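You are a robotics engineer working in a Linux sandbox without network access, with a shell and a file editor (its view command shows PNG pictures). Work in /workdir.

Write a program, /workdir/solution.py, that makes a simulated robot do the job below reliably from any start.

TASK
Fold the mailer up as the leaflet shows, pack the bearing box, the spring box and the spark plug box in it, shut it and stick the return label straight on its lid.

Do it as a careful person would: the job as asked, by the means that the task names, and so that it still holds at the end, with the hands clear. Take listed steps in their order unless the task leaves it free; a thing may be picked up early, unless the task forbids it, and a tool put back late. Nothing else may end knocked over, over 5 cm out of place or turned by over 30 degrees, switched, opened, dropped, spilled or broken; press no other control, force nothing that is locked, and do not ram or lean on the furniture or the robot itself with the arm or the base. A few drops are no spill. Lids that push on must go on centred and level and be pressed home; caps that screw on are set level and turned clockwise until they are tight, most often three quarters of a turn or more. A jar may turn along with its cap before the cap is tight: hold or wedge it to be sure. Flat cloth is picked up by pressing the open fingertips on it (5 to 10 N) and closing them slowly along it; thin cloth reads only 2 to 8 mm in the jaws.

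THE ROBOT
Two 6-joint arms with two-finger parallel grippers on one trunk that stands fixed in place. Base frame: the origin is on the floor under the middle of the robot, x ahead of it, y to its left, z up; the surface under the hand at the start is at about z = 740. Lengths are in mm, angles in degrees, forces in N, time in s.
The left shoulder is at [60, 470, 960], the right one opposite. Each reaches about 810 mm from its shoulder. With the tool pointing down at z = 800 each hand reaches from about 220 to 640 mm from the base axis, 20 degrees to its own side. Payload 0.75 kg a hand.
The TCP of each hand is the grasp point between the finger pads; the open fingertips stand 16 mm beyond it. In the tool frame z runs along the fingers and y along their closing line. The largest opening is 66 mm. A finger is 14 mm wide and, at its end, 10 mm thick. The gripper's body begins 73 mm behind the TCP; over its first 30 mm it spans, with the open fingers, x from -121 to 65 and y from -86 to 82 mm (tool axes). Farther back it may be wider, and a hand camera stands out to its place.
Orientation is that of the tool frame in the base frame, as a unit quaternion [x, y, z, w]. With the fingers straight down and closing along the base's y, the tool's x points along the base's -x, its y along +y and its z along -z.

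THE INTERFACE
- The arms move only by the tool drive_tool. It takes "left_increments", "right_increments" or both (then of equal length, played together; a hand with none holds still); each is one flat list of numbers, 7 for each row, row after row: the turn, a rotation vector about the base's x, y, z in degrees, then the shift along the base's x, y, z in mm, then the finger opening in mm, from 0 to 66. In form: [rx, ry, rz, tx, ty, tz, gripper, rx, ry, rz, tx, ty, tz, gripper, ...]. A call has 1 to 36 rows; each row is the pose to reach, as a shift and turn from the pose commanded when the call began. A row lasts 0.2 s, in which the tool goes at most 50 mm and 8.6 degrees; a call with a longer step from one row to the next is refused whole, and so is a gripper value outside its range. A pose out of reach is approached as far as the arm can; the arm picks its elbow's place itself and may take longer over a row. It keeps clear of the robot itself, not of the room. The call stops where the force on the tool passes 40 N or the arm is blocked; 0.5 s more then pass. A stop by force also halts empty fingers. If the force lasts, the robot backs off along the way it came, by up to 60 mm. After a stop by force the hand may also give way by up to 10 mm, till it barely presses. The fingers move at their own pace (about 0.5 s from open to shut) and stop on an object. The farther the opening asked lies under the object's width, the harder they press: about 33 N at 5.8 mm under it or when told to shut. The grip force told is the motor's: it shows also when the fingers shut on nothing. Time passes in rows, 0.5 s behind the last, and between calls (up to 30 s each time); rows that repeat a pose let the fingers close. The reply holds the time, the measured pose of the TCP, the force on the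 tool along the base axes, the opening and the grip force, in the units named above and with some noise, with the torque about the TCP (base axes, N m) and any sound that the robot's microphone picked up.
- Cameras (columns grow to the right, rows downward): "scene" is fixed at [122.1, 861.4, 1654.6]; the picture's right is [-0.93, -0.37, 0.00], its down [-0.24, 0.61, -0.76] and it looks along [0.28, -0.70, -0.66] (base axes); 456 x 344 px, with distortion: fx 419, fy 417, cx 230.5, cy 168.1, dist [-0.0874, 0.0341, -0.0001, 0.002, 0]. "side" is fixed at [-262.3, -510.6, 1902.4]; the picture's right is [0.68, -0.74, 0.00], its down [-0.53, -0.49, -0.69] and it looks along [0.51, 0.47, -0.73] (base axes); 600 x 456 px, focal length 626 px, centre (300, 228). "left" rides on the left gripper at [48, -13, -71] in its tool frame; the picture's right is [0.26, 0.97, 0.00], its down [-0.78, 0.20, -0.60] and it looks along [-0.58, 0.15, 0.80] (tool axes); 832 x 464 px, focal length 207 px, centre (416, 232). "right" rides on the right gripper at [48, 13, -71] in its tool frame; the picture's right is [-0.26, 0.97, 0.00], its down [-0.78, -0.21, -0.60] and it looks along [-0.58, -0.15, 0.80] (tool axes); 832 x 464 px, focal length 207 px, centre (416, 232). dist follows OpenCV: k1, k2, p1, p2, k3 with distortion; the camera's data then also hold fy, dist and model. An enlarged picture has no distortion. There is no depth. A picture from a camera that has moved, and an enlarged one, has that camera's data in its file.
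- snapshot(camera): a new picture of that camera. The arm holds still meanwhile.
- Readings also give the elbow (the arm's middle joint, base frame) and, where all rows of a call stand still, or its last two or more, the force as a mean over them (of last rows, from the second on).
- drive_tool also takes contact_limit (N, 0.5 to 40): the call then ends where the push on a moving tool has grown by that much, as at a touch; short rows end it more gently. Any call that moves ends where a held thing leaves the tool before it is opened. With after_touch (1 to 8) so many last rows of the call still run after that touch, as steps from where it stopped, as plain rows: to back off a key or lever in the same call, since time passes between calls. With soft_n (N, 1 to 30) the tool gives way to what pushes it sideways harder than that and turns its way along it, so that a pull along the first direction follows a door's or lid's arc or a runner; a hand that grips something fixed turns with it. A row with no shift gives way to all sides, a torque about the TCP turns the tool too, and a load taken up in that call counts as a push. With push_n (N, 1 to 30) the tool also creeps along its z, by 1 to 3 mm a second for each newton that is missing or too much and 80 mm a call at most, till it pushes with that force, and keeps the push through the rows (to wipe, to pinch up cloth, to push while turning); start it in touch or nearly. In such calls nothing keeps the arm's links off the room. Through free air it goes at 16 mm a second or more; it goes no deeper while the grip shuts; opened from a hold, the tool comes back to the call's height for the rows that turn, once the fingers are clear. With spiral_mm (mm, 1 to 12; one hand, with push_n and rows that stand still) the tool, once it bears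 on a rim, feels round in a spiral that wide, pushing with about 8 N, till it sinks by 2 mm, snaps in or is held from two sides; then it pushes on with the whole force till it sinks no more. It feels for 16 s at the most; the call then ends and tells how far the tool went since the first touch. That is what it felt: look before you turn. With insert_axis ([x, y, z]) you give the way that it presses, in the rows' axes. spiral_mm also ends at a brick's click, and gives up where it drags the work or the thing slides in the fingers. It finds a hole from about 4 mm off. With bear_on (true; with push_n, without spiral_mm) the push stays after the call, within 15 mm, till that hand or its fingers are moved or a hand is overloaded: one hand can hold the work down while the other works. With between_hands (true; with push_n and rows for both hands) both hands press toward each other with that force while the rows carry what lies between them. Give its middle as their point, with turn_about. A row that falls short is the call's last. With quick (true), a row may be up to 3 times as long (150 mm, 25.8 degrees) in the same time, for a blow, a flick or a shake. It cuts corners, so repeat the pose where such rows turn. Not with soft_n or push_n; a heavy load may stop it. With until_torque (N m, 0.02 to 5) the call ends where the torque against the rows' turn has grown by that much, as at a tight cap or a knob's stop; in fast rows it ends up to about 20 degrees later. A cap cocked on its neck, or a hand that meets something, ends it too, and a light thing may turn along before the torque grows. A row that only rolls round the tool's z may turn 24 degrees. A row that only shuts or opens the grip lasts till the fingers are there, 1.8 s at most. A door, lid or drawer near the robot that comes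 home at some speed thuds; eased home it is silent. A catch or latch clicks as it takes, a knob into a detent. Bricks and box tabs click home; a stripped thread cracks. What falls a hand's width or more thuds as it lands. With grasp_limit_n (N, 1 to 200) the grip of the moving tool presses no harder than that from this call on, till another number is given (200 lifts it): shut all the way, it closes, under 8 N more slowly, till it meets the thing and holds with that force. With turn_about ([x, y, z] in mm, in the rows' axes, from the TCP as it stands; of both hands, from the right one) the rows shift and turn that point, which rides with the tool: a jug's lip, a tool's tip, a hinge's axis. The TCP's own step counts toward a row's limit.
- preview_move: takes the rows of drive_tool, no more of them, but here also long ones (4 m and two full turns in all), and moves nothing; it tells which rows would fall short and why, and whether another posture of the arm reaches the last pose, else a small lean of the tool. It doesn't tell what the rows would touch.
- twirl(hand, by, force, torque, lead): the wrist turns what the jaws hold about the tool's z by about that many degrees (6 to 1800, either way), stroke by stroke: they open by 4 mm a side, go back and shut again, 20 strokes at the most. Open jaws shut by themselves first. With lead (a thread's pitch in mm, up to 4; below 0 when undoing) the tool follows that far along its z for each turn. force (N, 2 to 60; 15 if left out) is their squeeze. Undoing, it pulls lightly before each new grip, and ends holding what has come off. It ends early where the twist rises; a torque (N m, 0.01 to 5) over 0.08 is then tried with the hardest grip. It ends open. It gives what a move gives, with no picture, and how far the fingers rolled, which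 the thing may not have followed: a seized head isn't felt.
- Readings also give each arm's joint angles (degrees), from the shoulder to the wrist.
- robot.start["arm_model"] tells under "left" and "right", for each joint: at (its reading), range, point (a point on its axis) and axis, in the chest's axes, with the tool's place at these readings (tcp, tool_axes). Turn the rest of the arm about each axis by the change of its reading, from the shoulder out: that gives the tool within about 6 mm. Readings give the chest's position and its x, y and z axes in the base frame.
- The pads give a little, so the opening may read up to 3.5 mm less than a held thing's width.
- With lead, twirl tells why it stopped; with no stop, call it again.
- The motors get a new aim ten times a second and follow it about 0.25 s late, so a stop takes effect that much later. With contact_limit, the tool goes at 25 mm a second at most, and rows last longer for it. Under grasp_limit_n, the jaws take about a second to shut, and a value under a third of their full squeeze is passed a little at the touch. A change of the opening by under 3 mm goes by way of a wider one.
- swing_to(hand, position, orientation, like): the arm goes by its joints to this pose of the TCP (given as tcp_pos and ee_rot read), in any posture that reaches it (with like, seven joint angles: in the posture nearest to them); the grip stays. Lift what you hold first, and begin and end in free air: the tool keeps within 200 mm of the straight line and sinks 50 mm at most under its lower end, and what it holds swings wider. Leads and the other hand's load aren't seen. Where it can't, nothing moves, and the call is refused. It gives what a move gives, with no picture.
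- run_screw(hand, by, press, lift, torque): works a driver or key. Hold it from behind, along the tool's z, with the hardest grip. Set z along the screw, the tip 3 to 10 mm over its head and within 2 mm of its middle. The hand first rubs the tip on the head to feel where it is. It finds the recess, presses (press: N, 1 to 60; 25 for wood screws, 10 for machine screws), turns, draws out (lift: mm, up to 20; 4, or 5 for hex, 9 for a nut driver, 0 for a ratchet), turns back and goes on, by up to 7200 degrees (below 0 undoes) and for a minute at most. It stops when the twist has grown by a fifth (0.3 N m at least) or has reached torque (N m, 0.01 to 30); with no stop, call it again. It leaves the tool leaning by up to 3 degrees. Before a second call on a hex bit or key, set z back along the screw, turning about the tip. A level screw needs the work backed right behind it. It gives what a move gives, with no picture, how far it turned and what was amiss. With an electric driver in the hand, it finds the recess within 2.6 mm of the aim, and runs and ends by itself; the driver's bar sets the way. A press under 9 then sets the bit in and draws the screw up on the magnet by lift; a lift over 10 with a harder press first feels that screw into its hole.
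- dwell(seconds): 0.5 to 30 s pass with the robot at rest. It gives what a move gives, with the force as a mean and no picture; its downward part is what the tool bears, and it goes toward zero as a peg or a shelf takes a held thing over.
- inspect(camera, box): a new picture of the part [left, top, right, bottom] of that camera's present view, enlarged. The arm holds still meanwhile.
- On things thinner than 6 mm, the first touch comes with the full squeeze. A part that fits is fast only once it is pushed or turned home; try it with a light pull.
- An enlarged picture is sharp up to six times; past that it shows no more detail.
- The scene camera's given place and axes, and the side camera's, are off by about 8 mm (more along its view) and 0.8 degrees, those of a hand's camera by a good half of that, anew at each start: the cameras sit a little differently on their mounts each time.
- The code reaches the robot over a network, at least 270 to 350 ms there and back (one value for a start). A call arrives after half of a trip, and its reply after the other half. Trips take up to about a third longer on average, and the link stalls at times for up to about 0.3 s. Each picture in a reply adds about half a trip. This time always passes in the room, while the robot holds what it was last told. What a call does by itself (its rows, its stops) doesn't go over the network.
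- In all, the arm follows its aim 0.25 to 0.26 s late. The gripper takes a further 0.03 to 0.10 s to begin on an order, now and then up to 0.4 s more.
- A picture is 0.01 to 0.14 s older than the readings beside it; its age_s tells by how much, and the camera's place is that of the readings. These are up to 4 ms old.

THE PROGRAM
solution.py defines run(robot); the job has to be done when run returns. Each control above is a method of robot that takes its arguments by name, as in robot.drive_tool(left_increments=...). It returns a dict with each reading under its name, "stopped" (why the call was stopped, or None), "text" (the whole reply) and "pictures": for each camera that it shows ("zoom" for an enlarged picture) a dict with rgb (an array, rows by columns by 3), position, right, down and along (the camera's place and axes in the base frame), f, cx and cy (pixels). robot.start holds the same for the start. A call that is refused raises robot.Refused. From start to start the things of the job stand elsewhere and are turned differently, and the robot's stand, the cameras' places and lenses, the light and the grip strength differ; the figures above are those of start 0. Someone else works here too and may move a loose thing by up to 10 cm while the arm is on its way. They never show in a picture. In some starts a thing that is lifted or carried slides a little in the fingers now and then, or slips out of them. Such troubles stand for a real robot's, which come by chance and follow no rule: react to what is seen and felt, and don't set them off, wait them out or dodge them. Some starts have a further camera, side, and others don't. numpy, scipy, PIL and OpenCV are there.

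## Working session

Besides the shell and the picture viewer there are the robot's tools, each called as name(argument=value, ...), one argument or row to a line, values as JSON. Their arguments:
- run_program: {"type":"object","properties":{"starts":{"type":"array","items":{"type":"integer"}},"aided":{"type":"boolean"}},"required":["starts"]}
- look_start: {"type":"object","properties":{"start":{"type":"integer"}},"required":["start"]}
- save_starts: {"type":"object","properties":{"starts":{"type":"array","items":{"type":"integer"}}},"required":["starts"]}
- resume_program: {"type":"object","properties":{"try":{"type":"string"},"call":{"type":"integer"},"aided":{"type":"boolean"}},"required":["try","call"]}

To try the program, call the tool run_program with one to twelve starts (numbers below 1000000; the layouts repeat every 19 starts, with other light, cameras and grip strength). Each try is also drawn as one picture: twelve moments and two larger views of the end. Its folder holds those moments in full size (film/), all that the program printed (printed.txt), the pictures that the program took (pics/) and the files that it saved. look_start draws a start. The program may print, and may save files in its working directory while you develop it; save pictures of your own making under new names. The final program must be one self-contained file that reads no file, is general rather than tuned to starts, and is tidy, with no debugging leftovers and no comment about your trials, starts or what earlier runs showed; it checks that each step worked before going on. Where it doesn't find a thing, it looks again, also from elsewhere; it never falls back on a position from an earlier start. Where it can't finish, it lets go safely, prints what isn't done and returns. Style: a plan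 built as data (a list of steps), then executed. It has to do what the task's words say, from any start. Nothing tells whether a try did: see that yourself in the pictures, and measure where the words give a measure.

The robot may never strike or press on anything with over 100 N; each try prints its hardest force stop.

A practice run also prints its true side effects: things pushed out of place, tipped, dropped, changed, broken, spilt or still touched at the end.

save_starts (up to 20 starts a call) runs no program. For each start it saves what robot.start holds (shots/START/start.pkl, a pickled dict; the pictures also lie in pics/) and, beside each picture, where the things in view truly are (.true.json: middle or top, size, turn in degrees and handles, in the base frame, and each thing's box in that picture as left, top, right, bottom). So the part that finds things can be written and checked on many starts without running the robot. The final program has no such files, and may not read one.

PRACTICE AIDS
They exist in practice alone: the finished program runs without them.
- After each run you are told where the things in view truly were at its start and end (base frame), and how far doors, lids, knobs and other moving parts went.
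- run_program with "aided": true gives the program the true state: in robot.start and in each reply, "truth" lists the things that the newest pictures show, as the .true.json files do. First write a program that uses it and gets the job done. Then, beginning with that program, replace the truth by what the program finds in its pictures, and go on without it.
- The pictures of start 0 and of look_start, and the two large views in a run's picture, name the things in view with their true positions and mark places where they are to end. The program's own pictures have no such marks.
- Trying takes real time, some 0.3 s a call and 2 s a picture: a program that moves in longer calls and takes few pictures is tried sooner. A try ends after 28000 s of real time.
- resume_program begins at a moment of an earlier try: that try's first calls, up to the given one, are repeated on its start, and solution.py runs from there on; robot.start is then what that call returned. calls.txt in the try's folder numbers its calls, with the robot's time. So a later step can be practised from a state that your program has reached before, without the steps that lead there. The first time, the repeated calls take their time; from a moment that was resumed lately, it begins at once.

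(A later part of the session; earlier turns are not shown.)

View /workdir/w/a.png

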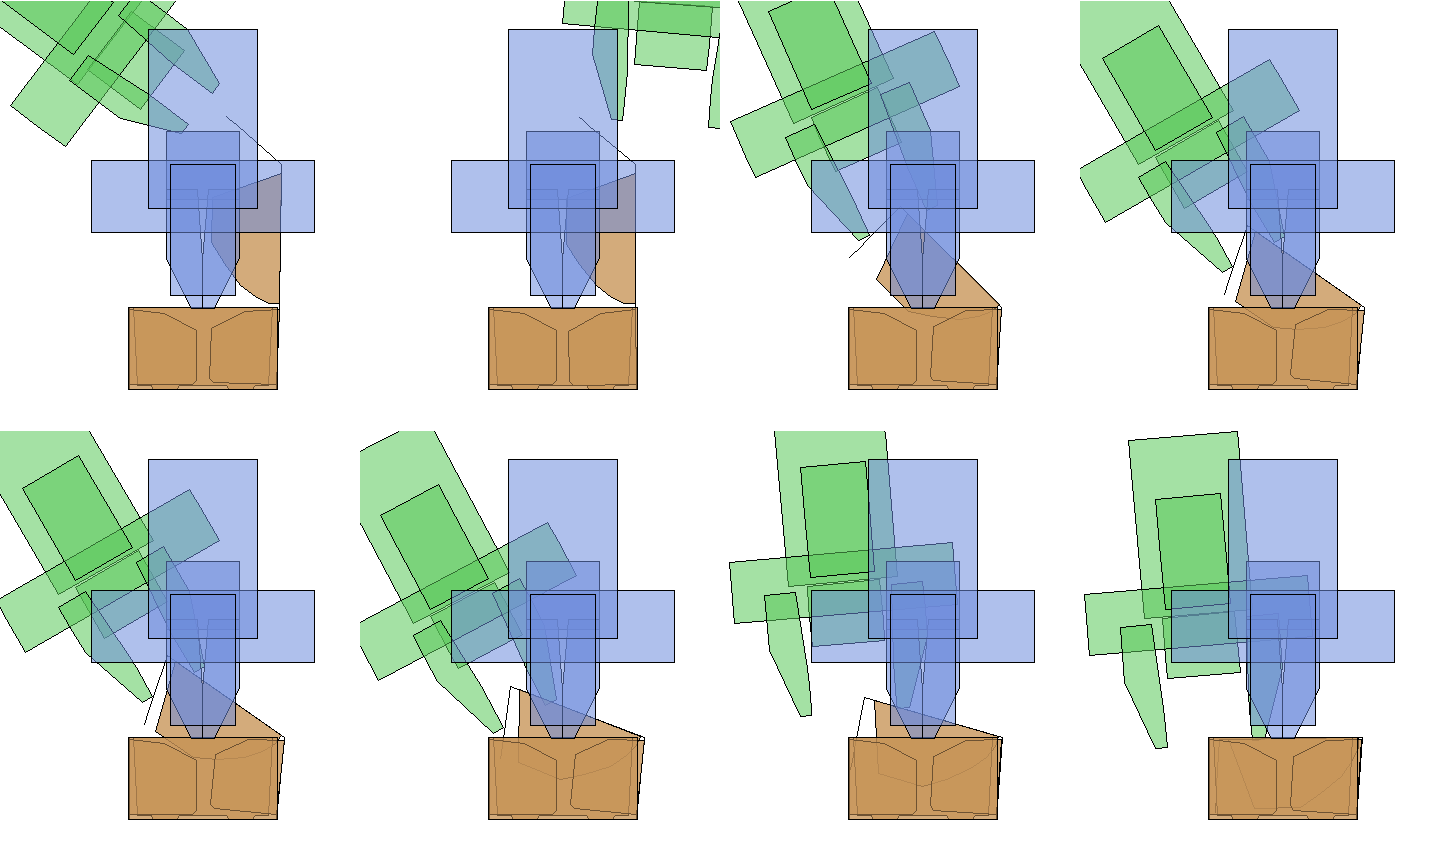

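```bash
cd /workdir; ls; ls s w; wc -l s/*.py
```

```text
pics
runs
s
shots
solution.py
start0
w
s:
a_geo.py
b_bot.py
d_fold.py
e_pack.py
x_dev.py
x_dry.py
x_run.py
x_steps.py

w:
a.png
b.png
cal.py
dry.py
exp.py
f.txt
fits.pkl
geo.py
kin.py
last.sh
lib0.py
lib1.py
mk.py
mont.py
o1.txt
o2.txt
p.sh
steps_walls.py
t.py
t2.py
t3.py
t4.py
  267 s/a_geo.py
  151 s/b_bot.py
  259 s/d_fold.py
  114 s/e_pack.py
   55 s/x_dev.py
   78 s/x_dry.py
   32 s/x_run.py
   13 s/x_steps.py
  969 total
```

```bash
cd /workdir; cat s/a_geo.py s/b_bot.py
```

```text
import itertools
import re

import cv2
import numpy as np
from scipy.ndimage import map_coordinates
from scipy.optimize import least_squares
from scipy.spatial import ConvexHull
from scipy.spatial.transform import Rotation

HANDS = ('left', 'right')
TABLE = 740.0
X, Y, Z = np.eye(3)


class Failed(Exception):
    """A step did not come off."""


# ---------------------------------------------------------------- geometry

def vec(*a):
    return np.array(a, float).ravel()


def unit(v):
    v = np.asarray(v, float)
    return v / np.linalg.norm(v)


def sind(a):
    return np.sin(np.radians(a))


def cosd(a):
    return np.cos(np.radians(a))


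def wrap(a, period=360):
    return (a + period / 2) % period - period / 2


def turn(rotvec):
    """Matrix of a rotation vector in degrees."""
    return cv2.Rodrigues(np.radians(np.asarray(rotvec, float)))[0]


def rotvec(R):
    return np.degrees(Rotation.from_matrix(R).as_rotvec())


def aim(body, camera):
    """Tool axes, from the way from fingertips to wrist and the side that the camera is on."""
    z = -unit(body)
    x = unit(vec(camera) - z * (z @ vec(camera)))
    return np.column_stack([x, np.cross(z, x), z])


def lean(x, y):
    """The direction that leans from the vertical by these angles toward x and y."""
    return unit([np.tan(np.radians(x)), np.tan(np.radians(y)), 1])


def polar(azimuth, elevation=0):
    return vec(cosd(elevation) * cosd(azimuth), cosd(elevation) * sind(azimuth), sind(elevation))


def slant(azimuth, elevation, roll, side=1):
    """Tool axes with the wrist that way from the fingertips and the camera below, or their mirror image."""
    return aim(polar(azimuth, elevation) * (side, 1, 1), -Z) @ turn(Z * roll * side)


class Frame:
    """A place and heading on the table."""

    def __init__(self, x=0, y=0, yaw=0, z=TABLE):
        self.origin, self.yaw, self.R = vec(x, y, z), yaw, turn(Z * yaw)

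    def out(self, p):
        return self.origin + np.asarray(p, float) @ self.R.T

    def into(self, p):
        return (np.asarray(p, float) - self.origin) @ self.R


WORLD = Frame(z=0)


# ---------------------------------------------------------------- the arms

TIP, FINGER, FLANK = 16.0, 9.0, 0.27
SHOULDER = {'left': vec(60, 470, 960), 'right': vec(60, -470, 960)}
SENSE = {'left': vec(-1, 1, 1, -1, 1, -1), 'right': np.ones(6)}
UPPER_ARM, FOREARM, HAND = vec(59.55, 0, 300), 300.0, 199.8
Q_MIN = np.radians([-175, -104, 2, -175, -105, -175])
Q_MAX = np.radians([175, 70, 178, 175, 126, 175])
STIFFNESS = vec(180, 260, 500, 70, 280, 10)


def about_y(a):
    c, s = np.cos(a), np.sin(a)
    return np.array([[c, 0, s], [0, 1, 0], [-s, 0, c]])


def about_z(a):
    c, s = np.cos(a), np.sin(a)
    return np.array([[c, -s, 0], [s, c, 0], [0, 0, 1]])


def chain(hand, q):
    """TCP, tool axes, and a point and the direction of each joint's axis."""
    R0 = about_z(q[0])
    R1 = R0 @ about_y(q[1])
    R2 = R1 @ about_y(q[2])
    R3 = R2 @ about_z(q[3])
    R4 = R3 @ about_y(q[4])
    R = R4 @ about_z(q[5])
    shoulder = SHOULDER[hand]
    elbow = shoulder + R1 @ UPPER_ARM
    wrist = elbow + R2[:, 2] * FOREARM
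    points = np.array([shoulder, shoulder, elbow, wrist, wrist, wrist])
    axes = np.array([Z, R0[:, 1], R0[:, 1], R2[:, 2], R3[:, 1], R4[:, 2]])
    return wrist + R[:, 2] * HAND, R, points, axes


def forward(hand, q):
    return chain(hand, q)[:2]


def inverse(hand, p, R, near=None):
    """Joint angles for a TCP pose, or None out of reach."""
    w = p - R[:, 2] * HAND - SHOULDER[hand]
    upper, crook = np.linalg.norm(UPPER_ARM), np.arctan2(UPPER_ARM[0], UPPER_ARM[2])
    c = (w @ w - upper ** 2 - FOREARM ** 2) / (2 * upper * FOREARM)
    if abs(c) > 1:
        return None
    waist, bend = np.arctan2(w[1], w[0]), np.arccos(c)
    shoulder = (np.arctan2(np.hypot(w[0], w[1]), w[2]) - crook
                - np.arctan2(FOREARM * np.sin(bend), upper + FOREARM * c))
    W = (about_z(waist) @ about_y(shoulder + bend + crook)).T @ R
    options = [vec(waist, shoulder, bend + crook, np.arctan2(s * W[1, 2], s * W[0, 2]),
                   s * np.arccos(np.clip(W[2, 2], -1, 1)), np.arctan2(s * W[2, 1], -s * W[2, 0]))
               for s in (1, -1)]
    if near is None:
        return min(options, key=lambda q: abs(q[3]) + 0.3 * abs(q[5]) + 9 * (leeway(q) < 5))
    return min(options, key=lambda q: abs(q - near).sum())


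def leeway(q):
    """Degrees to the nearest joint limit or to the stretched elbow."""
    if q is None:
        return -1.0
    return np.degrees(min((q - Q_MIN).min(), (Q_MAX - q).min(), q[2] - np.radians(20)))


def droop(hand, q):
    """How far the joints sag under the arm's weight, and how far they trail for friction."""
    _, R, points, axes = chain(hand, q)
    shoulder, elbow, wrist = points[[0, 2, 3]]
    torque = np.zeros(6)
    for mass, centre, joint in ((0.79, shoulder + (elbow - shoulder) * 0.85, 1),
                                (0.32, elbow + (wrist - elbow) * 0.35, 2),
                                (0.41, elbow + (wrist - elbow) * 0.85, 3),
                                (0.115, wrist + R[:, 2] * 47, 4),
                                (0.65, wrist + R[:, 2] * 95 - R[:, 0] * 12, 5)):
        arm = centre - points[:joint + 1]
        torque[:joint + 1] += (axes[:joint + 1, 1] * arm[:, 0] - axes[:joint + 1, 0] * arm[:, 1]) * mass * 0.00981
    sag = torque * vec(0, 0.18, 0.125, 1, 0.6, 2.8)
    play = vec(0.17, 0.43, 0.3, 0.25, 0.33, 0.2) + abs(torque) * vec(0, 0.095, 0.04, 0, 0, 0)
    return np.radians(sag), np.radians(play)


def give(hand, q, force):
    """How far beyond their place the joints are aimed for the fingertips to push with this force."""
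    p, R, points, axes = chain(hand, q)
    return np.cross(axes, (p + R[:, 2] * TIP - points) / 1000) @ force / STIFFNESS


def block(x, y, z):
    return np.array(list(itertools.product(x, y, z)), float)


def gripper_parts(opening):
    """The corners of the gripper's convex parts, in tool axes from between the fingertips."""
    parts = []
    for s in (1, -1):
        parts.append(np.vstack([block((-w, w), (s * (opening / 2 + a), s * (opening / 2 + b)), [-d])
                                for d, w, a, b in ((0, 6.5, 0, 9), (30, 16, 0, 17), (66, 28, 4, 28), (89, 28, 4, 28))]))
    return parts + [block((-25, 25), (-86, 86), (-120, -89)), block((25, 68), (-28, 28), (-115, -82)),
                    block((-121, -25), (-25, 25), (-155, -102)), block((-35, 35), (-42, 42), (-240, -120))]


# ---------------------------------------------------------------- the mailer

def mirrored(half):
    return list(half) + [(-x, y) for x, y in half[::-1]]


def make_panels():
    """name: (parent, point on the hinge, the way it points when flat, outline), in the flat blank."""
    notch = [(0.01, -109), (5, -110.3), (9, -114), (10.5, -119.5)]
    panels = {
        'base': (None, (0, 0), (0, 1), mirrored([(103.3, -56.5), (103.3, 56.5)])),
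        'front': ('base', (0, -56.5), (0, -1), mirrored(notch + [(100, -119.5), (100, -56.5)])),
        'back': ('base', (0, 56.5), (0, 1), mirrored([(100, 56.5), (100, 119.5)])),
        'lid': ('back', (0, 119.5), (0, 1), mirrored([(92, 119.5), (92, 229.5)])),
        'tuck': ('lid', (0, 229.5), (0, 1),
                 mirrored([(87, 229.5), (87, 265), (84, 275), (77, 282.5), (66.5, 285.5)])),
    }
    ear = [(100, 60), (148.5, 60), (151.5, 63), (151.5, 101.5), (127, 115), (100, 117.5)]
    edge = [(173.1, -53.5), (233, -50.5), (233, -40), (236, -38), (236, -20), (233, -18)]
    side = {
        'outer': ('base', 103.3, [(103.3, -57.5), (166.2, -57.5), (166.2, 57.5), (103.3, 57.5)]),
        'top': ('outer', 166.2, [(166.2, -53.5), (173.1, -53.5), (173.1, 53.5), (166.2, 53.5)]),
        'inner': ('top', 173.1, edge + [(x, -y) for x, y in edge[::-1]]),
        'front ear': ('front', 100, [(x, -y) for x, y in ear[::-1]]),
        'back ear': ('back', 100, ear),
        'wing': ('lid', 92, [(92, 122.5), (100, 122.5), (110, 127), (122, 136), (135, 152), (145, 168),
                             (145, 203), (92, 222)]),
    }
    for hand, s in SIDE.items():
        for name, (parent, x, outline) in side.items():
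            panels[f'{hand} {name}'] = (f'{hand} {parent}' if parent in side else parent, (s * x, 0), (s, 0),
                                        [(s * a, b) for a, b in outline[::s]])
    return {name: (parent, vec(*at, CARD / 2), vec(*way, 0), np.array([(*p, CARD / 2) for p in outline]))
            for name, (parent, at, way, outline) in panels.items()}


CARD = 3.0
SIDE = {'left': -1, 'right': 1}
OTHER = {'left': 'right', 'right': 'left'}
PANELS = make_panels()


def fold_up(angles):
    """For each panel the rotation and shift from the flat blank, in the mailer's frame."""
    placed = {'base': (np.eye(3), np.zeros(3))}
    for name, (parent, at, way, _) in PANELS.items():
        if parent:
            R0, t0 = placed[parent]
            R = turn(vec(way[1], -way[0], 0) * angles.get(name, 0))
            placed[name] = R0 @ R, t0 + R0 @ (at - R @ at)
    return placed


def pave(outline, step):
    """Points along a flat outline and over its inside."""
    rim = [a + (b - a) * t for a, b in zip(outline, np.roll(outline, -1, 0))
           for t in np.linspace(0, 1, int(np.linalg.norm(b - a) / step) + 1, endpoint=False)]
    low, high, flat = outline.min(0), outline.max(0), outline[:, :2].astype(np.float32)
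    return np.array(rim + [(x, y, low[2]) for x in np.arange(low[0], high[0], step) for y in np.arange(low[1], high[1], step)
                           if cv2.pointPolygonTest(flat, (float(x), float(y)), False) > 0])


FACES = {name: pave(outline, 2) - Z * CARD / 2 for name, (*_, outline) in PANELS.items()}
SHUT_FINGERS = np.unique(ConvexHull(np.vstack(gripper_parts(0)[:2])).equations.round(5), axis=0)


def stand_off(p, R, points, way):
    """How far along `way` the shut fingers at p must move to just touch these points."""
    depth = (points - p) @ R @ SHUT_FINGERS[:, :3].T + SHUT_FINGERS[:, 3]
    rate = SHUT_FINGERS[:, :3] @ (way @ R)
    rate = np.where(abs(rate) < 1e-6, 1e-6, rate)
    enter = np.where(rate > 0, depth / rate, -np.inf).max(1)
    leave = np.where(rate < 0, depth / rate, np.inf).min(1)
    return leave[leave > enter].max()


# ---------------------------------------------------------------- moving

class Key:
    """A pose to pass through, in the frame of the move.

    p: where the point `at` (tool axes, from between the fingertips) goes; R: tool axes; grip: the opening;
    push: the force that the fingertips exert; rows: how long it takes; swing: go there by the joints.
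    """

    def __init__(self, p=None, R=None, grip=None, push=(0, 0, 0), rows=None, at=(0, 0, 0), swing=False):
        self.p, self.R, self.grip, self.push = p, R, grip, vec(push)
        self.rows, self.at, self.swing = rows, vec(at), swing


class Arm:
    """What is known of one arm: the errors of its readings, and what it was last told."""

    def __init__(self, hand):
        self.hand, self.offset, self.trail = hand, np.zeros(6), np.zeros(6)
        self.command = self.q = self.push = self.grip = self.adrift = None

    def read(self, reply):
        """The joint angles as the motors read them."""
        h = self.hand
        near = np.radians(np.delete(reply[h + '_joint angles'], 2)) * SENSE[h]
        q = inverse(h, vec(reply[h + '_tcp_pos']), Rotation.from_quat(reply[h + '_ee_rot']).as_matrix(), near)
        return near if q is None else q

    def tips(self, q=None):
        """The point between the fingertips and the tool axes; by default where they were last sent."""
        p, R = forward(self.hand, self.q if q is None else q)
        return p + R[:, 2] * TIP, R

    def route(self, frame, keys):
        """Joint angles, push and opening for each row through these keys."""
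        h, q, push, grip, rows = self.hand, self.q, self.push, self.grip, []
        for key in keys:
            p0, R0 = self.tips(q)
            R1 = R0 if key.R is None else frame.R @ key.R
            p1 = p0 if key.p is None else frame.out(key.p) - R1 @ key.at
            push1, grip1, q0 = frame.R @ key.push, grip if key.grip is None else key.grip, q
            if key.swing:
                q1 = inverse(h, p1 - R1[:, 2] * TIP, R1)
                if leeway(q1) < 0:
                    raise Failed(f'the {h} hand cannot reach {np.round(p1)}')
                n = key.rows or int(np.degrees(abs(q1 - q0) * vec(0.25, 0.25, 0.2, 0.14, 0.16, 0.13)).max() * 1.3) + 2
            else:
                spin = rotvec(R1 @ R0.T)
                n = key.rows or int(max(np.linalg.norm(p1 - p0) / 25, np.linalg.norm(spin) / 5)) + 1
            for t in np.arange(1, n + 1) / n:
                if key.swing:
                    q = q0 + (q1 - q0) * t
                else:
                    R = turn(spin * t) @ R0
                    near, q = q, inverse(h, p0 + (p1 - p0) * t - R[:, 2] * TIP, R, q)
                    if leeway(q) < 0 or abs(q - near).max() > 1:
                        raise Failed(f'the {h} hand cannot go straight to {np.round(p1)}')
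                rows.append((q, push + (push1 - push) * t, grip + (grip1 - grip) * t if key.rows else grip1))
            push, grip = push1, grip1
        return rows

    def advance(self, q, push, grip):
        """The pose and opening to command so that the soft joints come to rest at q."""
        h = self.hand
        load = give(h, q, push)
        self.trail = np.clip(self.trail + np.degrees(q + load - self.q - give(h, q, self.push)) / 0.08, -1, 1)
        self.q, self.push, self.grip = q, push, grip
        sag, play = droop(h, q)
        return (*forward(h, q - self.offset - sag + play * self.trail + load), grip)


class Motion:
    """Both arms, driven in true coordinates."""

    def __init__(self, robot):
        self.robot, self.reply = robot, robot.start
        self.arms = {h: Arm(h) for h in HANDS}

    def anchor(self, hand):
        """Make the command known by aiming the arm at where it stands."""
        arm = self.arms[hand]
        q = arm.read(self.reply)
        p, R = arm.command = forward(hand, q - droop(hand, q)[0])
        try:
            self.reply = self.robot.swing_to(hand=hand, position=list(p), orientation=list(Rotation.from_matrix(R).as_quat()),
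                                             like=self.reply[hand + '_joint angles'])
            arm.adrift = False
        except self.robot.Refused:
            arm.adrift = True
        return q

    def settle(self, hand):
        """Start afresh from where the arm stands."""
        arm = self.arms[hand]
        arm.q, arm.push, arm.trail = self.anchor(hand) + arm.offset, np.zeros(3), np.zeros(6)
        if arm.grip is None:
            arm.grip = float(np.clip(self.reply[hand + '_opening'], 0, 66))

    def measured(self, hand):
        arm = self.arms[hand]
        return arm.tips(arm.read(self.reply) + arm.offset)

    def opening(self, hand):
        return self.reply[hand + '_opening']

    def go(self, frame, keys, carrying=False):
        """Play the keys of one hand or both together. Unless carrying, what leaves the jaws is no reason to stop."""
        routes = {h: self.arms[h].route(frame, k) for h, k in keys.items() if k}
        rows = [{h: self.arms[h].advance(*r[min(i, len(r) - 1)]) for h, r in routes.items()}
                for i in range(max(map(len, routes.values())))]
        while rows:
            rows = self.paced(rows)
            count = -(-len(rows) // -(-len(rows) // 36))
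            why = self.send(rows[:count])
            if why and not carrying and 'left the tool' in why:
                count = int(re.search(r'row (\d+)', why)[1]) - 1
                idle = {h: (*arm.command, arm.grip) for h, arm in self.arms.items()}
                rows = [{**idle, **row} for row in rows]
                for h in HANDS:
                    self.anchor(h)
            elif why:
                for h in HANDS:
                    self.settle(h)
                raise Failed(why)
            rows = rows[count:]

    def paced(self, rows):
        """The rows, with more put in wherever a step would be too long."""
        last, paced = {h: self.arms[h].command for h in rows[0]}, []
        for row in rows:
            steps = {h: (p - last[h][0], rotvec(R @ last[h][1].T)) for h, (p, R, _) in row.items()}
            n = int(max(max(np.linalg.norm(d) / 49, np.linalg.norm(r) / 8.5) for d, r in steps.values())) + 1
            paced += [{h: (last[h][0] + d * t, turn(r * t) @ last[h][1], row[h][2]) for h, (d, r) in steps.items()}
                      for t in np.arange(1, n + 1) / n]
            last = row
        return paced

    def send(self, rows):
        """One call; tells why it ended early, if it did."""
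        increments = {}
        for h in rows[0]:
            p0, R0 = self.arms[h].command
            increments[h + '_increments'] = [float(v) for p, R, grip in (row[h] for row in rows)
                                             for v in (*rotvec(R @ R0.T), *(p - p0), grip)]
            self.arms[h].command = rows[-1][h][:2]
        self.reply = self.robot.drive_tool(**increments)
        return self.reply['stopped'] or next((line for line in self.reply['text'].splitlines() if 'out of reach' in line), None)

    def wait(self, seconds):
        self.reply = self.robot.dwell(seconds=seconds)
```

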